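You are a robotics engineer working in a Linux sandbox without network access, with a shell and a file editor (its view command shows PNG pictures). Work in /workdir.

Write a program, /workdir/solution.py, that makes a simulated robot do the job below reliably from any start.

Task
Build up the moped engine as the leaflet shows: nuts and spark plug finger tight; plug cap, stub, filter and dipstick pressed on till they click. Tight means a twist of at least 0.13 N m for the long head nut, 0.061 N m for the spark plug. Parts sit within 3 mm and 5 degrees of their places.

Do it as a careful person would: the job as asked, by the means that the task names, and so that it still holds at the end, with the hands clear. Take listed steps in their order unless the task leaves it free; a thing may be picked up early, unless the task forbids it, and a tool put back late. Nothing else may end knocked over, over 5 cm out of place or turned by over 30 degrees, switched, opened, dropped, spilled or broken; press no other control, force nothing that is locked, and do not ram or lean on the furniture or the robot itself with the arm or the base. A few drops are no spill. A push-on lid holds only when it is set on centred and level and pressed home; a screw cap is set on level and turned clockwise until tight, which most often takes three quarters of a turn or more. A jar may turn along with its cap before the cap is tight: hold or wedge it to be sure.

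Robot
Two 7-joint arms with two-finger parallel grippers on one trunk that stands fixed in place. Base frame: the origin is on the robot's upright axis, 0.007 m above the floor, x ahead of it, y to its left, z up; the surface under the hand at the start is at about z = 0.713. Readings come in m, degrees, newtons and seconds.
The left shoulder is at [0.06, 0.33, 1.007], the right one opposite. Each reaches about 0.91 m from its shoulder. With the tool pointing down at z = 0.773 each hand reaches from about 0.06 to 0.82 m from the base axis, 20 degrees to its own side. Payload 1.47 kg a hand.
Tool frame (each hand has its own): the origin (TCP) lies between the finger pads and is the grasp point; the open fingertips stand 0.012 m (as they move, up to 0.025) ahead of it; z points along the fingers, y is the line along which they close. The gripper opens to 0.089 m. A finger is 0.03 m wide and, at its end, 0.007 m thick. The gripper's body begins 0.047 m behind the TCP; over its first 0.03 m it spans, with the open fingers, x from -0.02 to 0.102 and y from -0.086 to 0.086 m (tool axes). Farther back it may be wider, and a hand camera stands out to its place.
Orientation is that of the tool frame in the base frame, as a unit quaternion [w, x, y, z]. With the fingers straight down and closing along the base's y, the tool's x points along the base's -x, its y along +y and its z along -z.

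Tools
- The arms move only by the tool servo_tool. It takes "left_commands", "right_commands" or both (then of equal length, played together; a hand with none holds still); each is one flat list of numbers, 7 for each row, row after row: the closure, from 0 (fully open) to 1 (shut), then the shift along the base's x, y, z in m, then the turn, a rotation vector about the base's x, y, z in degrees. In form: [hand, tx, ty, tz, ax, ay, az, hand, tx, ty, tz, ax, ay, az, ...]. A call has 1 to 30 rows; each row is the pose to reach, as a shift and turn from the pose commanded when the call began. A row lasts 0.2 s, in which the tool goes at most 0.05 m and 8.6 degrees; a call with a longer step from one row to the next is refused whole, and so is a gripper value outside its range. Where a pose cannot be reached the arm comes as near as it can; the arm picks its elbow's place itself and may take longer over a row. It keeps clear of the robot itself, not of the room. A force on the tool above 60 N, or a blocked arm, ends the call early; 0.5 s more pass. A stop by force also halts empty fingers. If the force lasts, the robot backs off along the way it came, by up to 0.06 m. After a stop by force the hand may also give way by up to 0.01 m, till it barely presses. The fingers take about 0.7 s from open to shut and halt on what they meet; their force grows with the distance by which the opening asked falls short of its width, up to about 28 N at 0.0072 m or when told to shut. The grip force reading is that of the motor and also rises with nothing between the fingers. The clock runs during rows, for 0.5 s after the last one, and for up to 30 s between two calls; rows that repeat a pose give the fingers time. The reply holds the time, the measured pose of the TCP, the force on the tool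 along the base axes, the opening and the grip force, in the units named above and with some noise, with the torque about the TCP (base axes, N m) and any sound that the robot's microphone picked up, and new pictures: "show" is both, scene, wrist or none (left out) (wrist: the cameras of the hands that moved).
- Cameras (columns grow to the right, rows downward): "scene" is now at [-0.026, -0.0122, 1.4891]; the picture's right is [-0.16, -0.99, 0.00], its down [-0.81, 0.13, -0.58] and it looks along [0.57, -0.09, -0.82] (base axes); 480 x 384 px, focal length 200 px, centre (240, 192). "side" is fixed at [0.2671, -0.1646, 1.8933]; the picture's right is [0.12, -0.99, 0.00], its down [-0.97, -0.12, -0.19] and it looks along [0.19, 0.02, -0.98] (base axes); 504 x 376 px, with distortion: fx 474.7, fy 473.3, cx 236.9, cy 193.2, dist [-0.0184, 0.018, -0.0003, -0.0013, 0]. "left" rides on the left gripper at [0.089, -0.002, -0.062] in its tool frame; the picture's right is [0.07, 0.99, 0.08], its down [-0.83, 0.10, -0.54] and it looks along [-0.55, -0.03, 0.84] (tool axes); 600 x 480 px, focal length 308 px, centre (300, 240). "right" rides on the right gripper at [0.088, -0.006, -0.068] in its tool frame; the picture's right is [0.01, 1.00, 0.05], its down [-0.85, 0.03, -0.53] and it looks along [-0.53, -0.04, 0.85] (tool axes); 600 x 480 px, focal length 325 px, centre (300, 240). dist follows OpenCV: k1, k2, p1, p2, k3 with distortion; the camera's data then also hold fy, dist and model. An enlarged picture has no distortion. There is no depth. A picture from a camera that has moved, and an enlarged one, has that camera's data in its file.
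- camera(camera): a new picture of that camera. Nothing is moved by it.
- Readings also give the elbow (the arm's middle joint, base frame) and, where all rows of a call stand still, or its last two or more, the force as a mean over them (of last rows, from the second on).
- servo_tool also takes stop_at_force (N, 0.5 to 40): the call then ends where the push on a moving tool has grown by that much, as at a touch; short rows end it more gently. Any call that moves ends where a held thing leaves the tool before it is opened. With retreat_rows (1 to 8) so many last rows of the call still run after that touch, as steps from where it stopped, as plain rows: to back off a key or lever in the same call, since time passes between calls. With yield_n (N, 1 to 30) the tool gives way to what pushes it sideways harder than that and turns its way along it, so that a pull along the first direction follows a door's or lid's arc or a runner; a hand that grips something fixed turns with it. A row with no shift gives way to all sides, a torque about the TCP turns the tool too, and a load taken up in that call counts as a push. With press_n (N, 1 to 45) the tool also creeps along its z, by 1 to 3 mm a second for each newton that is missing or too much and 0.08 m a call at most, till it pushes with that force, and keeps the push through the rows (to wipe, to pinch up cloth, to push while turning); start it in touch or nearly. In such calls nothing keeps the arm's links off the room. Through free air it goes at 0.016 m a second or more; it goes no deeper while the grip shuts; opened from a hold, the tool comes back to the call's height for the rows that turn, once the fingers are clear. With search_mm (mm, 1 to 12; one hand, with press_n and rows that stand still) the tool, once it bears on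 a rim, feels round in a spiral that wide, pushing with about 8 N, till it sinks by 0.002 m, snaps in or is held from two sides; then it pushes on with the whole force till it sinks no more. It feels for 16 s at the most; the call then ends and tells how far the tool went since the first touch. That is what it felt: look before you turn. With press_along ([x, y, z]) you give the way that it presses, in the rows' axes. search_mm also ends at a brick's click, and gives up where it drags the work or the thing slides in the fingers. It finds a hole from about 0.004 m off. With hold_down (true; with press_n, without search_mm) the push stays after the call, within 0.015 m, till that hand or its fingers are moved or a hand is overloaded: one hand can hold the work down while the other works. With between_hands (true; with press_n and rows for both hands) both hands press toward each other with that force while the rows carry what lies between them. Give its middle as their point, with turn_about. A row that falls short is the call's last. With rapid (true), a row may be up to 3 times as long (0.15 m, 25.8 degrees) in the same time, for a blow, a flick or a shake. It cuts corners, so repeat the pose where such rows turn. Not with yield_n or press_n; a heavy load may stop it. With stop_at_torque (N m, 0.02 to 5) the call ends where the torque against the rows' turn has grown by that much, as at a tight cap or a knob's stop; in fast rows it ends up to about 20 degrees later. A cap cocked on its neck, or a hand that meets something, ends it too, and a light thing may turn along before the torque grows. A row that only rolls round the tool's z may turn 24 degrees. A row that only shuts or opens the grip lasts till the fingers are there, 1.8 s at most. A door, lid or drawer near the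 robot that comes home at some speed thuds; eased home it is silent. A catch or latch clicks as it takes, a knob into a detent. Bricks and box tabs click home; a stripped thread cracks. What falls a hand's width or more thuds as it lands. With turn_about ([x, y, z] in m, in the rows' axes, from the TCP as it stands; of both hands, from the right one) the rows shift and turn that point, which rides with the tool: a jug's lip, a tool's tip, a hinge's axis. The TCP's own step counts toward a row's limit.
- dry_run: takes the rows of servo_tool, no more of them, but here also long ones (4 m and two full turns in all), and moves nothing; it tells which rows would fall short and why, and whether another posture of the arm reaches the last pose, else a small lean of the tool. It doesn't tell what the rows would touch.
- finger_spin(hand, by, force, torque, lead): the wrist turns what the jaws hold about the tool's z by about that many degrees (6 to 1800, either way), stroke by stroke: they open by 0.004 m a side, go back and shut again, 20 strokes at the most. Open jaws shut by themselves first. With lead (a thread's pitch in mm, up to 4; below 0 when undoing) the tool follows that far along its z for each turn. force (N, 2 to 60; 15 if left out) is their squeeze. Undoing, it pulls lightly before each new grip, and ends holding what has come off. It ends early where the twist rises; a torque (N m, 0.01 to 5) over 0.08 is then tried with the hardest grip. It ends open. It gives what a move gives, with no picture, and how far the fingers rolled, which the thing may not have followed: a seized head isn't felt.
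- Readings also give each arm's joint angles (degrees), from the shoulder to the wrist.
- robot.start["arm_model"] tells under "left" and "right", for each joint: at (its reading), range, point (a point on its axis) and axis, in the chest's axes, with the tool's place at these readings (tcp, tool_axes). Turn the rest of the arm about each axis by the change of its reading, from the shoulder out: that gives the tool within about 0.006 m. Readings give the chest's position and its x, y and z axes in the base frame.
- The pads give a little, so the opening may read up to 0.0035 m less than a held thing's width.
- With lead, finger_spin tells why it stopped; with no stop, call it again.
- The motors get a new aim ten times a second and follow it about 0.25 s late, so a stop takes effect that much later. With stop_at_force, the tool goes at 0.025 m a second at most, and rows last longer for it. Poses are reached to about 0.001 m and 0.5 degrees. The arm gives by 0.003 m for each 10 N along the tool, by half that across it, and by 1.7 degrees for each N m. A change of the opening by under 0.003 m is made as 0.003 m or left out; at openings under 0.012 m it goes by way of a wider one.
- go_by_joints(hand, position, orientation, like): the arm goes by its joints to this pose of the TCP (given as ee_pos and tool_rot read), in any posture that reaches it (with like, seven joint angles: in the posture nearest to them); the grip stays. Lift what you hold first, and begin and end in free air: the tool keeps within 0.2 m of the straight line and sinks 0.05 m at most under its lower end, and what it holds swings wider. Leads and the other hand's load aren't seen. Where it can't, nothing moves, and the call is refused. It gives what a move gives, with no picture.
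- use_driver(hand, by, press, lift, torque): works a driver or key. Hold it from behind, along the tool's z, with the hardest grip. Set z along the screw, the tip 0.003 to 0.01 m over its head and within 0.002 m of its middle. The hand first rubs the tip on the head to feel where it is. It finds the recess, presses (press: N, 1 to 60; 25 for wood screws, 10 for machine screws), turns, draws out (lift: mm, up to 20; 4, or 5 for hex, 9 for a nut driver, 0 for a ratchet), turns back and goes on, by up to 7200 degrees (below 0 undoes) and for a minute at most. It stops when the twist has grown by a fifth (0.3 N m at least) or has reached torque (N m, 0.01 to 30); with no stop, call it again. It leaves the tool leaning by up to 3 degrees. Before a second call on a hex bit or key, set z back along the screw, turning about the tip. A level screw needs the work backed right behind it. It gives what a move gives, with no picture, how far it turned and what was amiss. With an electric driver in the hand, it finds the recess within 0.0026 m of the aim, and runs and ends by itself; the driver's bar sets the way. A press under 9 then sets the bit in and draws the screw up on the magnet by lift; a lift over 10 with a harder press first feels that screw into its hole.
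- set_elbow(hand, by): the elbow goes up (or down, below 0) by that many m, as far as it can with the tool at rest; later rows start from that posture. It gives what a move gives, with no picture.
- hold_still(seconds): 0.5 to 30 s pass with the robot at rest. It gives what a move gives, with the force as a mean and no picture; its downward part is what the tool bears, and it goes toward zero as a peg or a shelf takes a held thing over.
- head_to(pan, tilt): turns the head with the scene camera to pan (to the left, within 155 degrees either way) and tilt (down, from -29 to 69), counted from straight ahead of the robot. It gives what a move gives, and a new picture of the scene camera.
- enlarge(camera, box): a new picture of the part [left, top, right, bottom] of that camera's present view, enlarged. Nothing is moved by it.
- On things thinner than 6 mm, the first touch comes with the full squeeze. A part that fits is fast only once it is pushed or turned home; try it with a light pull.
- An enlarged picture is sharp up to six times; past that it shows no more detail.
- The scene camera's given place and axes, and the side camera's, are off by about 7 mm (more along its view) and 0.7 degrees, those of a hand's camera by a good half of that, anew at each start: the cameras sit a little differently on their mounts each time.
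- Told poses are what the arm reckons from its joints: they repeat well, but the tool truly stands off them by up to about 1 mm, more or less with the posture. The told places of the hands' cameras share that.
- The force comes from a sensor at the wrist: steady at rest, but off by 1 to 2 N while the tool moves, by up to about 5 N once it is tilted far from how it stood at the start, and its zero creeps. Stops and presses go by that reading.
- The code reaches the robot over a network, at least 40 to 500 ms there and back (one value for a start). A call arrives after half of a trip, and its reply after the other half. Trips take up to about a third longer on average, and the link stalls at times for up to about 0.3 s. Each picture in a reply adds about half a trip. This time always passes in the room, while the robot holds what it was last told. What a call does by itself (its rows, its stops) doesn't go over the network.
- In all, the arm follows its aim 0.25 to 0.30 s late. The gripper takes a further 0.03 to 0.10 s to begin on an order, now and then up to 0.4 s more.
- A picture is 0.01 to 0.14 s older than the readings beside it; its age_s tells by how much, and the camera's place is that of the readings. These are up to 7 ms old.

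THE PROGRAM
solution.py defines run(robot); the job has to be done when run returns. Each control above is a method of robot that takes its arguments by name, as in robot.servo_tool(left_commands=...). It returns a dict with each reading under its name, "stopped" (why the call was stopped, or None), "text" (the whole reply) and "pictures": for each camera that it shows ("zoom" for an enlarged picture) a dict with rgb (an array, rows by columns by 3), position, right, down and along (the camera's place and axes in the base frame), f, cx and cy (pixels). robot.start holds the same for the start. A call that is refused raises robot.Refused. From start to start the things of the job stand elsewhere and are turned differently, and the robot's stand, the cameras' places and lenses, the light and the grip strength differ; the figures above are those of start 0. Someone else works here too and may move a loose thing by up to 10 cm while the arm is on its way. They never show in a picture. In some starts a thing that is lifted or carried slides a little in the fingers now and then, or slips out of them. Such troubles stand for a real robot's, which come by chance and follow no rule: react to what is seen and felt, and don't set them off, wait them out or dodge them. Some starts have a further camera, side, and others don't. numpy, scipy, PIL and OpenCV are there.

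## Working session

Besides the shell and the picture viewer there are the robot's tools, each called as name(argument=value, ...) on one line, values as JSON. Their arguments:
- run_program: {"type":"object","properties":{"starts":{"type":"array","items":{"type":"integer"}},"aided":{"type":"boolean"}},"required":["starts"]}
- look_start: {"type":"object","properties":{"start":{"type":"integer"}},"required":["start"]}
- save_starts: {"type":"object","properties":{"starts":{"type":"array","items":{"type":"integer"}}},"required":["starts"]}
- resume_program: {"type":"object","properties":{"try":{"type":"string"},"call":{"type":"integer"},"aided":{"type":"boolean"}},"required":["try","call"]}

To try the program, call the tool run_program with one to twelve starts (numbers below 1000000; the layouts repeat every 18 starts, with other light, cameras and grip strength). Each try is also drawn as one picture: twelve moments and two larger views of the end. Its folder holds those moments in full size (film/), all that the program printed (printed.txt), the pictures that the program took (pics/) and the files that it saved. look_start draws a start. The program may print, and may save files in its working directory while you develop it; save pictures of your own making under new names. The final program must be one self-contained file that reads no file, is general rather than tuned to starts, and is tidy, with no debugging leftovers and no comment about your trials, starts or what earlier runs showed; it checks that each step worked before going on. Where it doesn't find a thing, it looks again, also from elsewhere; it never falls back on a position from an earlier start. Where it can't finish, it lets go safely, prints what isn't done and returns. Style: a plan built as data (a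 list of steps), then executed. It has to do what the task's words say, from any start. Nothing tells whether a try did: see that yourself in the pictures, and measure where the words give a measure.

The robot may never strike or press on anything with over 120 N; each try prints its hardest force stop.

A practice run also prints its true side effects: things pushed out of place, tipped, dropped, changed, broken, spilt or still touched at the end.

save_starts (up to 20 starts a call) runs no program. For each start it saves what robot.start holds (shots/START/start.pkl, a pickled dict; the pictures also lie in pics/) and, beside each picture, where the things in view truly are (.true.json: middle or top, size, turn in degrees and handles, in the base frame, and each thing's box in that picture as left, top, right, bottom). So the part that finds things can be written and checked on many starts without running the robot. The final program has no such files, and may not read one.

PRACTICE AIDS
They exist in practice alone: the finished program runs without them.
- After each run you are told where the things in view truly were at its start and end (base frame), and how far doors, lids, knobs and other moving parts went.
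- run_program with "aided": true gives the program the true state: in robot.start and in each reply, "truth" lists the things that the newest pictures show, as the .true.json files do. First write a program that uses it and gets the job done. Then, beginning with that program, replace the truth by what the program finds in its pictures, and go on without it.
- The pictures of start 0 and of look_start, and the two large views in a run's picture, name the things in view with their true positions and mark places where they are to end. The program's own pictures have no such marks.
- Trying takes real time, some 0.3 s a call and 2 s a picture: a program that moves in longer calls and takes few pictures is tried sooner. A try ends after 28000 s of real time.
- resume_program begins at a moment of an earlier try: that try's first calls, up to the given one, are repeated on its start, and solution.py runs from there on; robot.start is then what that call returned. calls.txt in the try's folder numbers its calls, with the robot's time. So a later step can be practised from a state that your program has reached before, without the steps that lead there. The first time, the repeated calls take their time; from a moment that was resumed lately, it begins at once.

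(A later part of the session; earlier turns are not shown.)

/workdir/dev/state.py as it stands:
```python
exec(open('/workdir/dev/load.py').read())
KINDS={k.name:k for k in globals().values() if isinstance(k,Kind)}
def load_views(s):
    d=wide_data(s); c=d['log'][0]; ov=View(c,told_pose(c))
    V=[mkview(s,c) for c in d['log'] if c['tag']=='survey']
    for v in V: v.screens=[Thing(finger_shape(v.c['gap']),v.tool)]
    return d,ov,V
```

```bash
cd /workdir && cat src/60_body.py src/50_bench.py; cat dev/lg.sh dev/spy.sh dev/build.py dev/harness.py dev/m_first.py
```

```text
# ---------------------------------------------------------------- the robot's body

FULL_GAP = 88.7 * MM
HALF_FINGER = 15 * MM


def fingertip(gap):
    """How far the fingertips stand ahead of the TCP at this opening."""
    return np.sqrt(0.055 ** 2 - (gap / 2 - 0.0089) ** 2) - 0.0308


def finger_boxes(gap):
    """Both fingers as boxes in the tool frame: low corner, high corner and the room that each should have (mm)."""
    g, t = gap / 2 / MM, fingertip(gap) / MM
    one = [((-15, g, t - 16), (15, g + 8, t), 4), ((-15, g, t - 36), (15, g + 14, t - 16), 5),
           ((-15, g, t - 48), (15, g + 24, t - 36), 7), ((-8, g, -100), (8, g + 42, t - 48), 10)]
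    return one + [((a[0], -b[1], a[2]), (b[0], -a[1], b[2]), room) for a, b, room in one]


PALM_BOXES = [((-20, -52, -90), (20, 52, -47), 10), ((-38, -55, -150), (38, 55, -77), 12),
              ((-52, -25, -125), (-25, 25, -85), 12)]


def balls(low, high, room, finest=12):
    """A box as balls along its surface: rows of centre, radius and the room that it should have (m)."""
    low, high = np.array(low, float), np.array(high, float)
    radius = min((high - low).min() / 2, finest)
    counts = np.ceil((high - low - 2 * radius) / (1.5 * radius + 2) - 1e-6).astype(int) + 1
    index = np.indices(counts).reshape(3, -1).T
    index = index[((index == 0) | (index == counts - 1)).any(1)]
    centres = low + radius + index / np.maximum(counts - 1, 1) * (high - low - 2 * radius)
    return np.c_[centres, np.tile((radius, room), (len(centres), 1))] * MM


@lru_cache
def hand_balls(gap, eye):
    stalk = np.c_[np.linspace((30 * MM, 0, -115 * MM), eye, 8), np.tile((8 * MM, 12 * MM), (8, 1))]
    return np.concatenate([*(balls(*box, finest=box[2] - 2) for box in finger_boxes(gap)),
                           *(balls(*box) for box in PALM_BOXES), stalk, [[*eye, 21 * MM, 12 * MM]]])


@lru_cache
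def finger_shape(gap):
    return Shape(bulk=[block(b[0] - a[0], b[1] - a[1], a[2], b[2], at=((a[0] + b[0]) / 2, (a[1] + b[1]) / 2))
                       for a, b, _ in finger_boxes(gap) + PALM_BOXES[:1]], size=MM)


def carried(poses, group):
    """A group of balls at each of the poses."""
    moved = np.tile(group, (len(poses), 1, 1))
    moved[..., :3] = group[:, :3] @ poses[:, :3, :3].transpose(0, 2, 1) + poses[:, None, :3, 3]
    return moved


class Chain:
    """An arm's kinematics, worked out for many sets of joint angles at once."""

    # Balls round the links: the joint that each is counted from, its offsets along joint axes, and its radius (mm).
    LINKS = [(0, {2: 80, 1: 60}, 60), (0, {2: 160, 1: 15}, 62), (0, {2: 230}, 58), (3, {}, 58), (3, {3: -65}, 58),
             (4, {4: -320, 3: -65}, 55), (4, {4: -260, 3: -40}, 55), (4, {4: -200, 3: -15}, 55),
             (4, {4: -140, 5: -20}, 55), (4, {4: -80, 5: -70}, 48), (4, {5: -65}, 55), (4, {}, 55),
             (6, {6: -90}, 52), (6, {6: -30}, 58)]

    # The elbow's angle at which the hand comes to the shoulder.
    FOLDED = 165

    def __init__(self, model, chest):
        self.at = np.array(model["at"])
        self.low, self.high = np.array(model["range"]).T
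        self.high[3] = min(self.high[3], self.FOLDED)
        self.points, self.axes = apply(chest, model["point"]), unit(model["axis"]) @ chest[:3, :3].T
        self.tool = chest @ pose(Rotation.from_matrix(np.transpose(model["tool_axes"])).as_matrix(), model["tcp"])
        self.shoulder, self.sense = self.points[0], np.sign(self.axes[0, 2])

    def forward(self, joints):
        """The tool's poses, and the joints' points and axes."""
        T = np.tile(np.eye(4), (len(joints), 1, 1))
        points, axes = [], []
        for point, axis, by in zip(self.points, self.axes, np.radians(joints - self.at).T[:, :, None, None]):
            points.append(T[:, :3, :3] @ point + T[:, :3, 3])
            axes.append(T[:, :3, :3] @ axis)
            cross = np.cross(np.eye(3), axis)
            T[:, :3, :3] = T[:, :3, :3] @ (np.eye(3) + np.sin(by) * cross + (1 - np.cos(by)) * (cross @ cross))
            T[:, :3, 3] = points[-1] - T[:, :3, :3] @ point
        return T @ self.tool, np.stack(points, 1), np.stack(axes, 1)

    def rates(self, joints):
        T, points, axes = self.forward(joints)
        return T, np.concatenate([np.cross(axes, T[:, None, :3, 3] - points), 0.25 * axes], 2)

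    def solve(self, targets, joints, swivel=1.0, rounds=30):
        """Joint angles near the given ones that reach the targets, and whether they do."""
        joints, busy = np.array(joints, float), np.arange(len(joints))
        for _ in range(rounds):
            T, rates = self.rates(joints[busy])
            error = np.c_[targets[busy, :3, 3] - T[:, :3, 3], 0.25 * np.radians(turn_between(T, targets[busy]))]
            rates[:, 2] *= swivel
            step = rates @ np.linalg.solve(rates.transpose(0, 2, 1) @ rates + 1e-4 * np.eye(6), error[..., None])
            step = np.degrees(step[..., 0])
            joints[busy] += step / np.maximum(1, abs(step[:, :6]).max(1, keepdims=True) / 20)
            joints[:, :6] = joints.clip(self.low + 4, self.high - 4)[:, :6]
            busy = busy[norm(error, axis=1) > 0.3 * MM]
            if not len(busy):
                break
        return joints, ~np.isin(np.arange(len(joints)), busy)

    def postures(self, targets):
        """Ways to reach the targets: for each the number of its target, and its joint angles."""
        wrists = targets[:, :3, 3] - 0.25 * targets[:, :3, 2] - self.shoulder
        seeds = np.array([(k, self.sense * heading(wrist) - swivel, 10, swivel, 100, roll, bend, 0)
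                          for k, wrist in enumerate(wrists) if norm(wrist) < 0.73
                          for swivel in (0, -22, 22, -50, 50)
                          for roll, bend in ((0, 70), (0, -30), (-100, 60), (100, 60))]).reshape(-1, 8)
        index = seeds[:, 0].astype(int)
        if not len(index):
            return index, seeds[:, 1:]
        joints, reached = self.solve(targets[index], seeds[:, 1:], swivel=0)
        joints[:, 6] = (joints[:, 6] + 180) % 360 - 180
        index, joints = index[reached], joints[reached]
        distinct = np.unique(np.c_[index, joints // 15], axis=0, return_index=True)[1]
        return index[distinct], joints[distinct]

    def strain(self, joints):
        """0 for an easy posture, 1 where a joint is at its end or the arm can hardly move some way."""
        slack = np.minimum(joints - self.low, self.high - joints).min(1)
        agility = np.linalg.svd(self.rates(joints)[1], compute_uv=False)[:, -1]
        return np.maximum(1 - slack / 20, 1 - agility / 0.1).clip(0)

    def links(self, joints):
        _, points, axes = self.forward(joints)
        links = np.zeros((len(joints), len(self.LINKS), 5))
        for k, (joint, offsets, radius) in enumerate(self.LINKS):
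            links[:, k, :3] = points[:, joint] + sum(self.sense * by * MM * axes[:, a] for a, by in offsets.items())
            links[:, k, 3:] = radius * MM, 60 * MM
        return links


# ---------------------------------------------------------------- finding things on the bench

def best(fits):
    return max(fits, key=lambda fit: fit.score)


def clearest(views, points, screens, count):
    """The views that show most of the points, and largest."""
    shares = [v.sees(points, screens).mean() ** 2 / v.pixel_size(points.mean(0)) for v in views]
    return [views[k] for k in np.argsort(shares)[::-1][:count] if shares[k] > 0]


def tinted(tones, hue, width=24):
    """Where tones are of that hue (degrees), or without colour if there is none."""
    chroma = tones[..., 1] + 1j * tones[..., 2]
    if hue is None:
        return abs(chroma) < 0.17
    return (abs(chroma) > 0.14) & (abs(np.angle(chroma / np.exp(1j * np.radians(hue)), deg=True)) < width)


class Bench:
    """The table and what is known to stand on it."""

    def __init__(self):
        self.table = self.walls = self.engine = self.surveyed = self.leaflet = self.size = None
        self.parts, self.mounted, self.unexplored, self.shapes, self.sightings = [], [], [], {}, {}
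        self.stand = Thing(Shape(**STAND, size=MM), np.eye(4))

    def find_table(self, overview, views=()):
        """Finds the table, which has a wall at its back and one at its left."""
        top = Shape(**TABLE, size=MM)
        poses = [shift(0.62, 0, self.height if self.engine else 0.72) @ turn(Z, y) for y in np.arange(-18, 19, 1.5)]
        fit = search(top, poses, grid(0.28, 0.01), [overview], 8 * MM, count=200)[0]
        fit = refine(top, fit.pose, [overview, *views], (20, 20, 0 if self.engine else 8, 0, 0, 3), 25 * MM,
                     self.things(), count=900)
        if fit.score < 0.2:
            raise Trouble("the table is not in view")
        self.table, self.walls = Thing(top, fit.pose), Thing(Shape(**WALLS, size=MM), fit.pose)

    @property
    def height(self):
        return self.table.pose[2, 3]

    def things(self, *but):
        return [t for t in (self.engine, self.leaflet, *self.parts) if t and t not in but]

    def all_of(self, *kinds):
        return [part for part in self.parts if part.kind.name in [kind.name for kind in kinds]]

    def crowding(self, group, but=()):
        """For each of the balls, the share of its room that something takes: 0 if none, from 1 on in touch."""
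        flat = group.reshape(-1, 5)
        reach, gaps = flat[:, 3] + flat[:, 4], flat[:, 4].copy()
        for thing in [self.table, self.walls, self.stand, *self.unexplored, *self.things(*but)]:
            near = np.flatnonzero(norm(flat[:, :3] - thing.middle, axis=1) < thing.shape.radius + reach)
            gaps[near] = np.minimum(gaps[near], thing.distance(flat[near, :3]) - flat[near, 3])
        return (1 - gaps / flat[:, 4]).reshape(group.shape[:-1])

    def cells(self, step):
        """A grid over the table's top."""
        x, y, _ = self.table.shape.corners.max(0)
        return apply(self.table.pose, np.mgrid[-x:x:step, -y:y:step, :1][..., 0].transpose(1, 2, 0))

    def free_places(self, part, rest):
        """Poses in which the part rests as in the given one, turned all ways, on bare spots of the table."""
        spots = self.cells(0.06)[2:-3, 3:-1].reshape(-1, 3)
        room = np.min([thing.distance(spots) for thing in self.things(part)], 0) - part.shape.radius
        merit = np.minimum(room, 0.06) - 0.1 * norm(spots[:, :2] - (0.45, 0), axis=1)
        lying = Thing(part.shape, rest)
        over_origin = shift(-np.r_[lying.middle[:2], lying.bottom]) @ rest
        return np.array([shift(spot) @ turn(Z, yaw) @ over_origin
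                         for spot in spots[np.argsort(-merit)[:14]] for yaw in range(0, 360, 30)])

    def tones(self, view):
        """A view's tones, counted from those of the bare table."""
        if view.ground is None:
            cells = self.cells(0.015).reshape(-1, 3)
            bare = view.project(cells[view.sees(cells, [self.engine, self.leaflet])])
            view.ground = np.median(sample(view.tones, bare) if len(bare) > 9 else view.tones[0], 0)
        return view.tones - view.ground

    def find_engine(self, views, spots):
        """Finds the engine, and by it the table's height and the size of the kit."""
        levels = self.height + np.arange(-30, 30) * MM
        over = spots[:, 2] - levels[:, None]
        level = levels[np.argmax(np.sum(abs(over) < 2.5 * MM, 1) - np.sum(abs(over + 15 * MM) < 11 * MM, 1))]
        found = []
        for size, tile in itertools.product((0.965, 1.03), grid(0.16, 0.16)):
            centre = np.r_[apply(self.table.pose, tile)[:2], level]
            poses = [shift(centre) @ turn(Z, heading(self.table.pose[:, 0]) + yaw) for yaw in range(-110, -69, 5)]
            near = clearest(views, centre + grid(0.1, 0.05) + 0.08 * Z, (), 4)
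            if near:
                found.append((search(Shape(**ENGINE, size=size * MM), poses, grid(0.08, 0.005), near, 2.5 * MM,
                                     count=150)[0], size))
        fits = []
        for fit, size in sorted(found, key=lambda f: -f[0].score)[:3]:
            near = clearest(views, apply(fit.pose, Shape(**ENGINE, size=MM).corners[::9]), (), 8)
            for reach in (6 * MM, 4 * MM, 2.5 * MM):
                fit = refine(Shape(**ENGINE, size=size * MM), fit.pose, near, (5, 5, 4, 0, 0, 3), reach, growth=0.03,
                             count=600)
                size *= fit.growth
            fits.append(fit._replace(growth=size))
        fit = best(fits)
        if fit.score < 0.35:
            raise Trouble("the engine is not in view")
        self.size, self.surveyed = fit.growth * MM, fit.pose
        self.engine = Thing(Shape(**ENGINE, size=self.size), fit.pose)
        self.table.pose = shift(Z * (fit.pose[2, 3] - self.height)) @ self.table.pose

    def find_leaflet(self, overview, views):
        plain = [overview.without_print(0.03)] + [view.without_print(0.08) for view in views]
        poses = [shift(0.78, 0, self.height) @ turn(Z, yaw) for yaw in range(-20, 21, 2)]
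        fits = []
        for size in np.arange(0.9, 1.12, 0.04) * MM:
            shape = Shape(**LEAFLET, size=size)
            fit = search(shape, poses, grid(0.3, 0.01), plain[:1], 7 * MM, count=200)[0]
            near = plain[:1] + clearest(plain[1:], apply(fit.pose, grid(0.22, 0.02, [Y])), [self.engine], 6)
            fit = search(shape, [fit.pose @ turn(Z, yaw) for yaw in range(-4, 5, 2)], grid(0.05, 0.004), near, 4 * MM,
                         [self.engine], 200)[0]
            fit = refine(shape, fit.pose, near, (15, 15, 0, 0, 1, 3), 12 * MM, [self.engine], growth=0.02)
            fits.append(fit._replace(growth=size * fit.growth))
        self.leaflet = Thing(Shape(**LEAFLET, size=best(fits).growth), best(fits).pose)

    def shape(self, kind):
        if kind.name not in self.shapes:
            self.shapes[kind.name] = Shape(**kind.drawing, size=self.size)
        return self.shapes[kind.name]

    def mosaic(self, views, cells, screens):
        """The mean of the tones that the views show at the cells, leaving out the screens."""
        total, weights = 0, 0.1
        for view in views:
            free = cv2.distanceTransform(np.pad(1 - view.cover(view.screens + screens), 1), cv2.DIST_L2, 3)
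            weight = view.flatten((free[1:-1, 1:-1] - 2).clip(0, 15) / 15, cells)
            weight *= (cells - view.eye) @ view.camera[:3, 2] > 0
            total, weights = total + view.flatten(self.tones(view), cells) * weight[..., None], weights + weight
        return total / weights[..., None]

    def hints(self, kind, tilt, support, views, screens):
        """Places that suggest such a thing, the best first: by its ring if it stands, else as a patch."""
        shape, step = self.shape(kind), 1.5 * MM
        ringed = kind.ring and not tilt
        z = self.size * kind.ring[1] if ringed else apply(resting(shape, tilt), shape.middle)[2]
        cells = self.cells(step) + Z * (support * MM + z)
        tones = self.mosaic(views, cells, screens)
        if ringed:
            v, u = np.mgrid[-20:21, -20:21]
            ring = np.exp(-(np.hypot(u, v) - self.size * kind.ring[0] / step) ** 2 + 2j * np.arctan2(v, u))
            field = edge_field(tones, 0.06) / abs(ring).sum()
            lure = cv2.filter2D(field[..., 0], -1, ring.real) + cv2.filter2D(field[..., 1], -1, ring.imag)
        else:
            lure = tinted(tones, kind.hue).astype(np.float32)
            if kind.hue is None:
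                brush = cv2.getStructuringElement(cv2.MORPH_ELLIPSE, (15, 15))
                lure = cv2.morphologyEx(tones[..., 0], cv2.MORPH_TOPHAT, brush) * (0.3 + 0.7 * lure)
            lure = cv2.GaussianBlur(lure, (0, 0), (0.25 if kind.ring else 0.45) * shape.radius / step)
        for thing in screens:
            margin = 12 * MM if thing is self.leaflet else 3 * MM
            near = norm(cells - thing.middle, axis=2) < thing.shape.radius + margin
            lure[near] *= thing.distance(cells[near]) > margin
        peaks = (lure == ndimage.maximum_filter(lure, int(min(1.6 * shape.radius, 0.05) / step))) & (lure > 0.015)
        peaks[:4] = peaks[-50:] = peaks[:, :8] = peaks[:, -16:] = False
        return cells[peaks][np.argsort(-lure[peaks])]

    def by_colour(self, kind, fit, views, screens):
        """The fit, marked down if little of the thing's face has the colour that it should have."""
        face = apply(fit.pose, self.size * disc(*kind.face, 12))
        tones = np.concatenate([sample(self.tones(v), v.project(face[v.sees(face, screens)])) for v in views])
        lit = tones[:, 0] + 0.6 * norm(tones[:, 1:], axis=1) > -0.25
        return fit._replace(score=fit.score * min(1, 2 * np.sum(lit & tinted(tones, kind.hue)) / max(len(tones), 1)))

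    def recognise(self, kind, place, views, rests, reach, screens):
        """The best fit of such a thing that rests within reach of a place."""
        shape, fits = self.shape(kind), []
        step = np.clip(shape.radius / 25, 1.2 * MM, 2.4 * MM)
        for tilt, support in rests:
            yaws = np.arange(0, 360 if tilt % 180 else kind.period + 1e-3, 6 if shape.radius > 0.03 else 12)
            poses = [shift(*place[:2], self.height + support * MM) @ turn(Z, y) @ resting(shape, tilt) for y in yaws]
            fits += search(shape, poses, grid(reach, step), views[:4], 0.7 * step, screens, 70)[:4]
        window, growth = (2.5 * MM, 0) if kind.ring else (8 * MM, 0.05)
        fits = [refine(shape, fit.pose, views, (3, 3, 1, 0, 0, 8), window, screens, growth=growth, count=120)
                for fit in sorted(fits, key=lambda fit: -fit.score)[:4]]
        return best(self.by_colour(kind, fit, views, screens) for fit in fits)

    def find(self, kind, views, count):
        """Fits of things of that kind, other than the known ones, the likeliest first."""
        shape, fits = self.shape(kind), []
        core = self.size * np.outer([kind.face[1]] if kind.ring else [0, kind.face[1]], Z)
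        for tilt, support in kind.rests:
            if sum(fit.score > 0.4 for fit in fits) >= count:
                break
            screens = self.things(*self.all_of(PEG_BOARD, GASKET_REST)) if support > 10 else self.things()
            reach = 4 * MM if kind.ring and not tilt else min(shape.radius / 2, 25 * MM)
            for place in self.hints(kind, tilt, support, views, screens)[:2 * count + (3 if kind.hue else 7)]:
                near = clearest(views, place + grid(shape.radius, shape.radius), screens, 6)
                if near:
                    fit = self.recognise(kind, place, near, [(tilt, support)], reach, screens)
                    if all(t.distance(apply(fit.pose, core)).min() > 2 * MM for t in screens):
                        fits.append(fit)
        apart = []
        for fit in sorted(fits, key=lambda fit: -fit.score):
            if all(shape.distance(apply(inv(other.pose) @ fit.pose, [shape.middle]))[0] > 4 * MM for other in apart):
                apart.append(fit)
        return apart

    def find_kit(self, views):
        """Adds whatever the views show of the things that are not yet known."""
        for kind, count in KIT:
            missing = count - len(self.all_of(kind))
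            for fit in self.find(kind, views, missing)[:missing]:
                if fit.score > 0.24:
                    self.parts.append(Thing(Shape(**kind.drawing, size=self.size * fit.growth), fit.pose, kind))
        gaskets = [g.middle for g in self.all_of(BASE_GASKET, HEAD_GASKET) if 0.01 < g.top - self.height < 0.025]
        if len(gaskets) == 2 and not self.all_of(GASKET_REST):
            at = shift(*np.mean(gaskets, 0)[:2], self.height) @ turn(Z, heading(gaskets[0] - gaskets[1]) + 90)
            self.parts.append(Thing(Shape(**GASKET_REST.drawing, size=MM), at, GASKET_REST))

    def sight_engine(self, view, hand):
        """Corrects the place of the engine, with all that is on it, to where that hand last saw it from above."""
        drawing = {key: list(group) for key, group in ENGINE.items()}
        for part in self.mounted:
            inside = inv(self.engine.pose) @ part.pose
            for key, group in part.kind.drawing.items():
                drawing[key] += [apply(inside, solid * self.size) / self.size for solid in group]
        shape, screens = Shape(**drawing, size=self.size), self.things(self.engine, *self.mounted)
        fit = search(shape, [self.surveyed], grid(4 * MM, 0.8 * MM, (X, Y, Z)), [view], 0.5 * MM, screens, 2000)[0]
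        fit = refine(shape, fit.pose, [view], (1, 1, 1, 0, 0, 0.1), MM, screens, count=4000)
        note("engine", Thing(shape, self.surveyed), fit, [view], screens=screens)  #D
        if fit.score > 0.3 and angle(view.rays(view.size[None] / 2)[0], -Z) < 68:
            self.sightings[hand] = fit.pose
        change = self.sightings.get(hand, self.surveyed) @ inv(self.engine.pose)
        for thing in (self.engine, *self.mounted):
            thing.pose = change @ thing.pose


#!/bin/bash
# lg.sh run [from-regexp] [to-regexp]: compact log, one line per step
sed -n "/${2:-.}/,/${3:-^NEVER}/p" /workdir/runs/$1/log.txt | sed -E 's/n0*([0-9]+)_[0-9]+_//; s/ +/ /g; s/\[ /[/g; s/ \]/]/g; s/-0\.([] ])/0\1/g; s/\.([] ])/\1/g; s/\b0\./\./g; s/ \((left|right) hand\)//; s/, /,/g; s/row [0-9]+: //; s/fingers rolled: //; s/ \| strokes: [0-9]+//; s/ $//; s/REFUSED it found.*/REFUSED/; s/(hover [.0-9]+) .*/\1/; s/^ //' | tr '\n' ';' | sed 's/STEP/\nSTEP/g'; echo
#!/bin/bash
# spy.sh run from to
awk -v a=$2 -v b=$3 '$1>=a && $1<=b' /workdir/runs/$1/spy.txt | sed -E "s/'tool_rot': \[[^]]*\], //; s/, 'joint angles': \[[^]]*\]//; s/\"(left|right) joints allow[^]]*\],? ?//; s/; the commanded.*//; s/'position.*'like'//; s/['{}]//g; s/_commands//; s/wrist_force/F/; s/finger_//; s/grasp_force/gf/; s/servo_tool //; s/the force on the tool changed by as much as was asked/force/; s/, / /g" | cut -c1-${4:-260}
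"""build.py main.py [state.pkl]"""
import sys,glob,zlib,base64,pickle
s=''.join(open(f).read() for f in sorted(glob.glob('/workdir/src/*.py')))
if len(sys.argv)>1:
    st=None
    if len(sys.argv)>2:
        raw=open(sys.argv[2],'rb').read(); st=base64.b64encode(zlib.compress(raw)).decode(); print('call',pickle.loads(raw)['n'])
    s+=f'\nSTATE = {st!r}\n'+open('/workdir/dev/harness.py').read()+open(sys.argv[1]).read()
compile(s,'solution.py','exec'); open('/workdir/solution.py','w').write(s)
import pickle, base64, zlib, time, traceback, io
np.set_printoptions(suppress=True, linewidth=200, precision=4)
DEV = dict(n=0, t=0, k=0, t0=time.time())
import builtins
LOG = open('log.txt', 'w')
def print(*a, file=None, flush=True):
    builtins.print(*a, file=file or LOG, flush=True)
class Spy:
    def __init__(self, robot): self._r = robot; self.start = robot.start; self.Refused = robot.Refused; self.log = open('spy.txt', 'w')
    def __getattr__(self, name):
        f = getattr(self._r, name)
        def g(**kw):
            DEV['n'] += 1
            try: r = f(**kw)
            except self._r.Refused as ex:
                print(f"  [{DEV['n']}] {name} REFUSED {ex}", np.round(kw.get('like', 0)), [a.joints.round() for a in DEV['job'].arms]); DEV['n'] -= 1; raise
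            DEV['t'] = r.get('time_s', DEV['t']); DEV['truth'] = r.get('truth') or DEV.get('truth')
            h = kw.get('hand') or ('left' if 'left_commands' in kw else 'right')
            short = {k: (np.round(v[-7:], 4).tolist(), len(v) // 7) if k.endswith('commands') else np.round(v, 3).tolist() if isinstance(v, list) else v for k, v in kw.items()}
            std = ('text', 'pictures', 'truth', 'time_s', 'chest position', 'chest axes', 'head pan, tilt')
            extra = {k: v for k, v in r.items() if k not in std and not k.startswith(('left_', 'right_', 'stopped ')) and 'joints allow' not in k and v is not None}
            own = {k[len(h) + 1:]: v for k, v in r.items() if k.startswith(h + '_') and 'elbow' not in k}
            print(DEV['n'], DEV['t'], name, short, '->', own, extra, file=self.log, flush=True)
            if name not in ('camera', 'enlarge', 'head_to') and extra: print(f"  [{DEV['n']}]", ' | '.join(f"{'' if k == 'stopped' else k + ': '}{str(v).split('; the commanded')[0]}" for k, v in extra.items()).replace('the force on the tool changed by as much as was asked', 'F').replace('stopped in ', '').replace('it sank and bears again, or is held from two sides', 'SANK').replace(f'the {h} tool went since the first touch', 'went').replace('the twist at the wrist rose to the torque asked for', 'TIGHT'))
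            if name == 'go_by_joints' and abs(np.array(kw['like']) - own['joint angles']).max() > 12: print('  POSTURE', short['like'], own['joint angles'])
            return r
        return g
def note(tag, thing, fit, views, frame=np.eye(4), screens=None):
    DEV['k'] += 1; name = f"n{DEV['n']:04d}_{DEV['k']:03d}_{tag}"
    if fit is not None:
        d = (apply(fit.pose, thing.shape.middle) - thing.middle) @ frame[:3, :3] / MM
        print(f"  {name} {fit.score:.2f}", d.round(1), (turn_between(thing.pose, fit.pose) @ frame[:3, :3]).round(1) if tag == 'grip' else round(angle(fit.pose[:3, 2], Z), 1) if tag == 'after' else '')
    v = views[-1]; im = np.ascontiguousarray(v.rgb).copy()
    for T, col in ((thing.pose, (255, 0, 255)),) + (((fit.pose, (0, 255, 0)),) if fit is not None else ()):
        for u, w in outline(thing.shape, T, v, 2500 if thing.kind is None else 400, DEV['job'].bench.things(thing) if screens is None else screens)[1]: im[int(w), int(u)] = col
    cv2.imwrite(name + '.jpg', im[..., ::-1], [1, 92])
    pickle.dump(dict(tag=tag, kind=thing.kind and thing.kind.name, pose=thing.pose, fit=fit and tuple(fit), frame=frame, size=DEV['job'].bench.size,
                     things=[(t.kind and t.kind.name, t.pose) for t in DEV['job'].bench.things(thing)], engine=DEV['job'].bench.engine.pose, truth=DEV.get('truth'), mounted=[(t.kind.name, t.pose) for t in DEV['job'].bench.mounted],
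                     views=[dict(rgb=x.rgb, f=x.f, cx=x.centre[0], cy=x.centre[1], camera=x.camera, tool=x.screens[0].pose, gap=2 * abs(x.screens[0].shape.corners[:8, 1]).min()) for x in views]), open(name + '.pkl', 'wb'))
def save_state(job, tag):
    b = job.bench
    def th(t, drawing): return (t.shape.radius / Shape(**drawing).radius, t.pose)
    st = dict(sightings=b.sightings, size=b.size, table=b.table.pose, engine=b.engine.pose, surveyed=b.surveyed, leaflet=th(b.leaflet, LEAFLET), parts=[(p.kind.name, *th(p, p.kind.drawing)) for p in b.parts],
              mounted=[b.parts.index(p) for p in job.bench.mounted], arms=[(a.mount, a.fix, a.closure, a.eye, a.lens['f'], vars(a.chain)) for a in job.arms], n=DEV['n'])
    pickle.dump(st, open(f'state_{tag}.pkl', 'wb'))
def load_state(robot, st):
    K = {k.name: k for k in globals().values() if isinstance(k, Kind)}
    job = Job.__new__(Job); job.robot = robot; b = job.bench = Bench(); b.size = st['size']; b.surveyed = st.get('surveyed', st['engine'])
    b.table, b.walls = Thing(Shape(**TABLE, size=MM), st['table']), Thing(Shape(**WALLS, size=MM), st['table'])
    b.engine, b.leaflet = Thing(Shape(**ENGINE, size=b.size), st['engine']), Thing(Shape(**LEAFLET, size=st['leaflet'][0]), st['leaflet'][1])
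    b.parts = [Thing(Shape(**K[n].drawing, size=s), T, K[n]) for n, s, T in st['parts']]
    job.bench.mounted = [b.parts[k] for k in st['mounted']]; job.arms = []; DEV['n'] = st['n']; r = robot.hold_still(seconds=0.5)
    for name, (mount, fix, cl, eye, f, chain) in zip(('right', 'left'), st['arms']):
        a = Arm.__new__(Arm); a.robot, a.bench, a.name, a.side = robot, b, name, 1 if name == 'left' else -1
        a.chain = Chain.__new__(Chain); vars(a.chain).update(chain); a.clicks = 0; a.read(r); a.lens = dict(rgb=np.zeros((480, 600, 3), 'u1'), f=f, cx=300, cy=240)
        a.mounts, a.fix, a.eye, a.closure, a.held, a.grip = [mount] * 20, fix, eye, cl, None, None; a.aim = a.tool; a.clicks = 0; job.arms.append(a)
    job.arms[0].other, job.arms[1].other = job.arms[::-1]
    job.last, job.setbacks, job.chance = job.arms[0], 0, np.random.default_rng(0); b.sightings = st.get('sightings', {})
    return job
def begin(robot):
    robot = Spy(robot)
    if STATE: job = DEV['job'] = load_state(robot, pickle.loads(zlib.decompress(base64.b64decode(STATE))))
    else:
        job = DEV['job'] = Job(robot); job.survey(); save_state(job, 0)
        print('survey', DEV['n'], DEV['t'], round(job.bench.size / MM, 3), job.bench.engine.pose[:3, 3], len(job.bench.parts))
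    return job
def steps(job, upto=99):
    for k in range(len(job.bench.mounted), min(upto, len(PLAN))):
        print(f"STEP {k} {PLAN[k].kind.name} call {DEV['n']} t {DEV['t']} real {time.time() - DEV['t0']:.0f}", flush=True)
        try: job.do(PLAN[k])
        except Trouble as ex:
            print('TROUBLE', ex, [f.name for f in traceback.extract_tb(ex.__traceback__)]); return False
        except Exception:
            print('CRASH', traceback.format_exc()); return False
        save_state(job, k + 1)
    for arm in (job.last, job.last.other): arm.park()
    print('DONE', DEV['n'], DEV['t'])
    return True
def run(robot):
    job = begin(robot); steps(job)
```

```bash
cd /workdir && sed -n 1,20p runs/025_start21/log.txt | cut -c1-200; echo; sed -n 1,30p runs/025_start31/log.txt | cut -c1-200; echo;  sed -n 1,45p runs/025_start29/log.txt | cut -c1-200
```

```text
survey 44 78.4 1.012 [0.468  0.2251 0.7146] 21
STEP 0 base gasket call 44 t 78.4 real 217
  n0047_001_locate 0.94 [ 0.1  0.3 -0.3] 
  plan (np.float64(0.47), 'left', 10, 10)
  n0052_002_hover 0.70 [-0.4 -0.1 -1.3] 
  gripped 58.1 [ 0.3 -0.1  0.3]
  [59] go_by_joints REFUSED it found no way there; nothing moved [  6.   3. -13. 124. -87.  14.  81.] [array([  3., -53.,   0., 127.,  -0., 106.,   3.]), array([ -16.,    7.,  -26.,  136., -164.,  -45
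  [60] go_by_joints REFUSED it found no way there; nothing moved [  6.   3. -13. 124. -87.  14.  81.] [array([  3., -53.,   0., 127.,  -0., 106.,   3.]), array([  -5.,    5.,  -19.,  130., -126.,  -15
  n0063_003_grip 0.78 [ 0.6 -0.3 -0.5] [ 1.2 -0.  -0.2]
  n0064_004_engine 0.72 [-0.2 -0.4 -0.4] 
  low 48.0 felt [ 0.3 -0.3 48.7]
  n0068_005_grip 0.71 [-0.2 -0.1  0. ] [ 0.   0.1 -0. ]
Trying again: the right arm has no free way.
Trying again: the right arm has no free way.
Trying again: the right arm has no free way.
  n0074_006_locate 0.34 [-2.5 -5.5 -0.4] 
  leads [(np.float64(0.0), array([0.307, 0.402, 0.73 ])), (np.float64(0.0), array([0.298, 0.455, 0.73 ]))]
  leads [(np.float64(0.0), array([0.302, 0.401, 0.73 ])), (np.float64(0.0), array([0.29 , 0.459, 0.729]))]
Trying again: no base gasket is to be seen.
  leads [(np.float64(0.0), array([ 0.349, -0.082,  0.73 ])), (np.float64(0.0), array([0.297, 0.402, 0.731]))]

survey 44 80.9 0.968 [0.5514 0.0584 0.7157] 21
STEP 0 base gasket call 44 t 80.9 real 214
  n0047_001_locate 0.92 [ 0.2  0.2 -0.9] 
  plan (np.float64(0.64), 'right', 10, 10)
  n0050_002_hover 0.86 [-0.  -0.1 -0.4] 
  gripped 57.8 [-0.5  0.1 -0.3]
  n0058_003_grip 0.84 [ 0.9  0.  -0.4] [ 0.  -0.2  0.3]
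  n0059_004_engine 0.74 [ 0.  -0.5 -1.5] 
  [62] row 27 (right hand): F
  low 44.5 felt [-0.4  0.1 46.4]
  n0063_005_grip 0.68 [-0.2  0.  -0. ] [-0.  -0.1 -0.1]
  n0070_006_engine 0.60 [1.6 0.1 0.5] 
  n0072_007_engine 0.65 [ 1.3 -0.   0.9] 
  [74] row 13 (right hand): F
  slid [0.8 1.3 1.4]
  n0080_008_engine 0.57 [1.3 0.1 1.1] 
  n0080_009_after 0.47 [ 0.1 -0.1  1. ] 0.5
STEP 1 cylinder barrel call 80 t 172.0 real 286
Trying again: the right arm has no free way.
Trying again: the right arm has no free way.
Trying again: the right arm has no free way.
Trying again: the right arm has no free way.
Trying again: the right arm has no free way.
Trying again: the right arm has no free way.
Trying again: the right arm has no free way.
Trying again: the right arm has no free way.
Trying again: the right arm has no free way.
Trying again: the right arm has no free way.
TROUBLE the cylinder barrel could not be fitted ['steps', 'do']

survey 44 80.8 0.955 [0.5017 0.0668 0.7184] 21
STEP 0 base gasket call 44 t 80.8 real 203
  n0047_001_locate 0.96 [ 0.  -0.4  0.2] 
  plan (np.float64(0.57), 'left', 10, 10)
  n0052_002_hover 0.95 [-0.1  0.2 -0.8] 
  gripped 57.8 [-0.  -0.1 -0.3]
  [60] go_by_joints REFUSED it found no way there; nothing moved [11. 19. 24. 96. 77.  7. 49.] [array([  3., -53.,   0., 126.,   0., 106.,   3.]), array([-18.,  15.,  47., 110., 160., -68., -38.])]
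  [61] go_by_joints REFUSED it found no way there; nothing moved [11. 19. 24. 96. 77.  7. 49.] [array([  3., -53.,   0., 126.,   0., 106.,   3.]), array([ -3.,  17.,  35., 103., 118., -31.,   6.])]
  n0064_003_grip 0.90 [-0.1 -0.3 -0.4] [ 0.1 -0.1  0. ]
  n0065_004_engine 0.80 [ 0.2 -0.4 -0.1] 
  low 43.5 felt [ 0.2 -0.4 43.5]
  n0069_005_grip 0.80 [ 0.3 -0.1 -0.1] [ 0.1  0.2 -0.1]
Trying again: the left arm has no free way.
Trying again: the left arm has no free way.
Trying again: the left arm has no free way.
  n0075_006_locate 0.85 [-0.2  0.5 -3.3] 
  plan (np.float64(0.19), 'left', 0, 0)
  n0079_007_hover 0.81 [ 0.5 -0.1 -0.9] 
  [82] row 2 (left hand): F
  gripped 58.3 [0.3 0.  4.2]
  n0087_008_grip 0.86 [ 0.6  0.1 -0.4] [ 0.1 -0.4 -0.1]
  n0088_009_engine 0.81 [ 0.4 -0.5 -0.3] 
  [91] row 30 (left hand): F
  low 32.5 felt [ 0.5 -0.3 40.1]
  n0092_010_grip 0.71 [ 0.   0.3 -0. ] [0.1 0.1 0.1]
Trying again: the left arm has no free way.
Trying again: the left arm has no free way.
Trying again: the left arm has no free way.
  n0097_011_locate 0.88 [0.2 0.3 0.5] 
  plan (np.float64(0.2), 'left', 0, 0)
  n0101_012_hover 0.83 [-0.4 -0.1 -0.6] 
  gripped 57.8 [ 0.2 -0.5  1.5]
  n0108_013_grip 0.87 [-0.7 -0.  -0.2] [-0.3 -0.1 -0.1]
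  n0109_014_engine 0.75 [ 0.4 -0.2  0.1] 
  [112] row 30 (left hand): F
  low 33.5 felt [ 0.3 -0.  40. ]
  n0113_015_grip 0.80 [-0. -0. -0.] [-0.2 -0.  -0.1]
Trying again: the left arm has no free way.
Trying again: the left arm has no free way.
  n0121_016_engine 0.67 [-0.1  0.   0.3] 
  n0123_017_engine 0.76 [ 0.2 -0.3  0.8] 
  [125] row 13 (right hand): F
  slid [0.7 1.1 0.6]
  n0131_018_engine 0.64 [ 0.2 -0.3  0.3] 
  n0131_019_after 0.50 [-0.   0.3  1.7] 0.2
```

```bash
cd /workdir && cat dev/fake.py dev/t_plan.py; grep -a "^7[0-2] \|^69 " runs/025_start21/spy.txt | cut -c1-500; grep -a "^79 \|^80 " runs/025_start31/spy.txt | cut -c1-500;  grep -a "^7[0-2] " runs/025_start29/spy.txt | cut -c1-500
```

```text
exec(open('/workdir/dev/state.py').read())
class Fake:
    class Refused(Exception): pass
    def __init__(s,start): s.start=start
def fake_job(s):
    d=wide_data(s); job=Job(Fake(d['start'])); b0=pickle.load(open(f'/workdir/data/bench_{s}.pkl','rb')); b=job.bench
    for k in('table','walls','leaflet','size'): setattr(b,k,getattr(b0,k))
    b.engine=Thing(Shape(**ENGINE,size=b.size),b0.engine.pose)
    b.parts=[Thing(b.shape(KINDS[n]),T,KINDS[n]) for n,T in pickle.load(open(f'/workdir/data/parts_{s}.pkl','rb'))]
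    for a in job.arms:
        def swing(goal,a=a):
            a.joints=goal; a.tool=a.chain.forward(goal[None])[0][0]; a.swings+=1
        a.swing=swing; a.swings=0
    return job
exec(open('/workdir/dev/fake.py').read())
for s in map(int,sys.argv[1:]):
    job=fake_job(s); t0=time.time(); out=[f'{s}']; b=job.bench
    for a in job.arms: a.park()
    print=lambda *a: out.append(' '.join(map(str,a)).strip().replace('np.float64','').replace("'",'').replace('(','').replace(')','').replace(', ',',').replace('right','r').replace('left','l').replace('plan ','').replace('0.','.'))
    job.locate=lambda kind:(next(p for p in b.all_of(kind) if p not in b.mounted),None)
    def pick(arm,part,grasp,hold,view): arm.held=part; arm.grip=inv(grasp)@part.pose
    def put(arm,places):
        c=arm.costs([pick_way(raised(p,.002)@inv(arm.grip)) for p in places],step.hold.width*b.size+OPENING,[arm.held]); arm.held.pose=places[c.argmin()]; arm.held=None
    def ins(arm,step,turned): arm.held.pose=job.seat(step); b.mounted.append(arm.held); arm.held=None
    job.pick,job.put_down,job.insert=pick,put,ins
    for step in PLAN:
        out.append('|'+step.kind.name.split()[-1][:3]); n=len(out)
        try: job.bring(step)
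        except Trouble as ex:
            out.append('FAIL'); p=job.locate(step.kind)[0]; p.pose=job.seat(step); b.mounted.append(p)
        if len(out)==n+1 and float(out[-1].split(',')[0])<1.0: del out[-2:]
    sys.stdout.write(' '.join(out)+f' t{time.time()-t0:.0f}\n'); sys.stdout.flush()
69 150.5 servo_tool {'left_commands': ([0.2356, 0.0, 0.0, 0.0, -0.0, -0.0, 0.0], 1)} -> {'ee_pos': [0.4682, 0.2216, 0.8822], 'tool_rot': [-0.057, 0.694, 0.715, 0.066], 'wrist_force': [-0.5, -0.1, 2.6], 'mean force': [-0.47, -0.05, 2.17], 'torque': [-0.04, 0.04, 0.01], 'finger_gap': 0.0675, 'grasp_force': 0.0, 'joint angles': [22.1, -0.4, -3.0, 132.1, -12.4, 51.7, 118.9]} {}
70 152.5 servo_tool {'left_commands': ([0.2356, 0.0001, -0.0001, 0.0901, -0.0946, 0.0477, -0.1326], 6)} -> {'ee_pos': [0.4681, 0.222, 0.972], 'tool_rot': [-0.057, 0.693, 0.715, 0.067], 'wrist_force': [0.0, 0.0, -0.2], 'torque': [0.01, 0.0, 0.0], 'finger_gap': 0.068, 'grasp_force': 0.1, 'joint angles': [22.0, -7.1, -2.2, 123.7, -10.9, 66.6, 116.3]} {}
71 155.9 go_by_joints {'hand': 'left', 'position': [0.24, 0.32, 1.15], 'orientation': [0.0, 1.0, 0.0, 0.0], 'like': [3.245, -52.945, 0.0, 126.5, 0.002, 106.437, 3.223]} -> {'ee_pos': [0.2397, 0.3206, 1.1503], 'tool_rot': [-0.001, 1.0, 0.0, 0.001], 'wrist_force': [0.0, 0.0, -0.2], 'torque': [0.01, -0.01, 0.01], 'finger_gap': 0.0675, 'grasp_force': 0.0, 'joint angles': [3.0, -53.1, 0.1, 126.5, 0.0, 106.5, 3.1]} {}
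72 164.7 go_by_joints {'hand': 'left', 'position': [0.419, 0.139, 0.952], 'orientation': [-0.171, 0.814, 0.47, 0.296], 'like': [47.895, -3.007, 0.0, 127.971, -39.553, 73.894, 125.731]} -> {'ee_pos': [0.4187, 0.1388, 0.9523], 'tool_rot': [-0.171, 0.814, 0.469, 0.297], 'wrist_force': [0.0, 0.1, -0.1], 'torque': [0.01, -0.01, 0.01], 'finger_gap': 0.0675, 'grasp_force': 0.0, 'joint angles': [43.6, -3.1, 4.2, 128.0, -39.4, 73.8, 125.6]} {}
79 172.0 servo_tool {'right_commands': ([0.2559, -0.0575, -0.0061, 0.0032, 0.5921, -0.5406, -0.7114], 5)} -> {'ee_pos': [0.4863, 0.0525, 0.8852], 'tool_rot': [-0.032, 0.706, 0.032, 0.706], 'wrist_force': [2.5, 1.1, -1.0], 'torque': [0.02, -0.13, -0.14], 'finger_gap': 0.0661, 'grasp_force': 0.1, 'joint angles': [40.1, 28.7, 21.9, 131.4, -126.5, 85.4, 156.5]} {}
80 172.0 enlarge {'camera': 'right', 'box': [152.78, 254.6, 391.38, 445.48]} -> {} {'2.51 times; it has an f, cx and cy of its own': ''}
70 158.3 servo_tool {'left_commands': ([0.2762, 0.0, 0.0, 0.0, 0.0, 0.0, 0.0], 1)} -> {'ee_pos': [0.5021, 0.0641, 0.8736], 'tool_rot': [-0.062, 0.67, 0.738, 0.062], 'wrist_force': [0.0, -0.5, 0.2], 'mean force': [0.17, -0.57, 0.34], 'torque': [0.06, 0.0, -0.01], 'finger_gap': 0.0644, 'grasp_force': 0.0, 'joint angles': [36.5, 18.9, -2.7, 107.8, -8.3, 59.6, 134.2]} {}
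71 160.2 servo_tool {'left_commands': ([0.2762, -0.0001, -0.0001, 0.0896, 0.0104, -0.0812, -0.0611], 6)} -> {'ee_pos': [0.5018, 0.064, 0.9632], 'tool_rot': [-0.061, 0.67, 0.738, 0.061], 'wrist_force': [-0.2, -0.2, -0.3], 'torque': [0.03, -0.02, 0.0], 'finger_gap': 0.0644, 'grasp_force': 0.0, 'joint angles': [36.7, 13.6, -2.4, 99.8, -7.7, 72.7, 132.5]} {}
72 165.9 go_by_joints {'hand': 'left', 'position': [0.403, 0.066, 1.003], 'orientation': [0.0, 0.94, -0.0, 0.342], 'like': [47.293, -24.936, 0.0, 146.151, -47.74, 39.641, 79.956]} -> {'ee_pos': [0.4021, 0.0662, 1.0026], 'tool_rot': [0.0, 0.939, 0.0, 0.343], 'wrist_force': [0.2, -0.2, -0.5], 'torque': [0.03, 0.0, 0.02], 'finger_gap': 0.0644, 'grasp_force': 0.1, 'joint angles': [46.9, -25.1, 0.5, 146.4, -47.7, 39.5, 80.1]} {}
```

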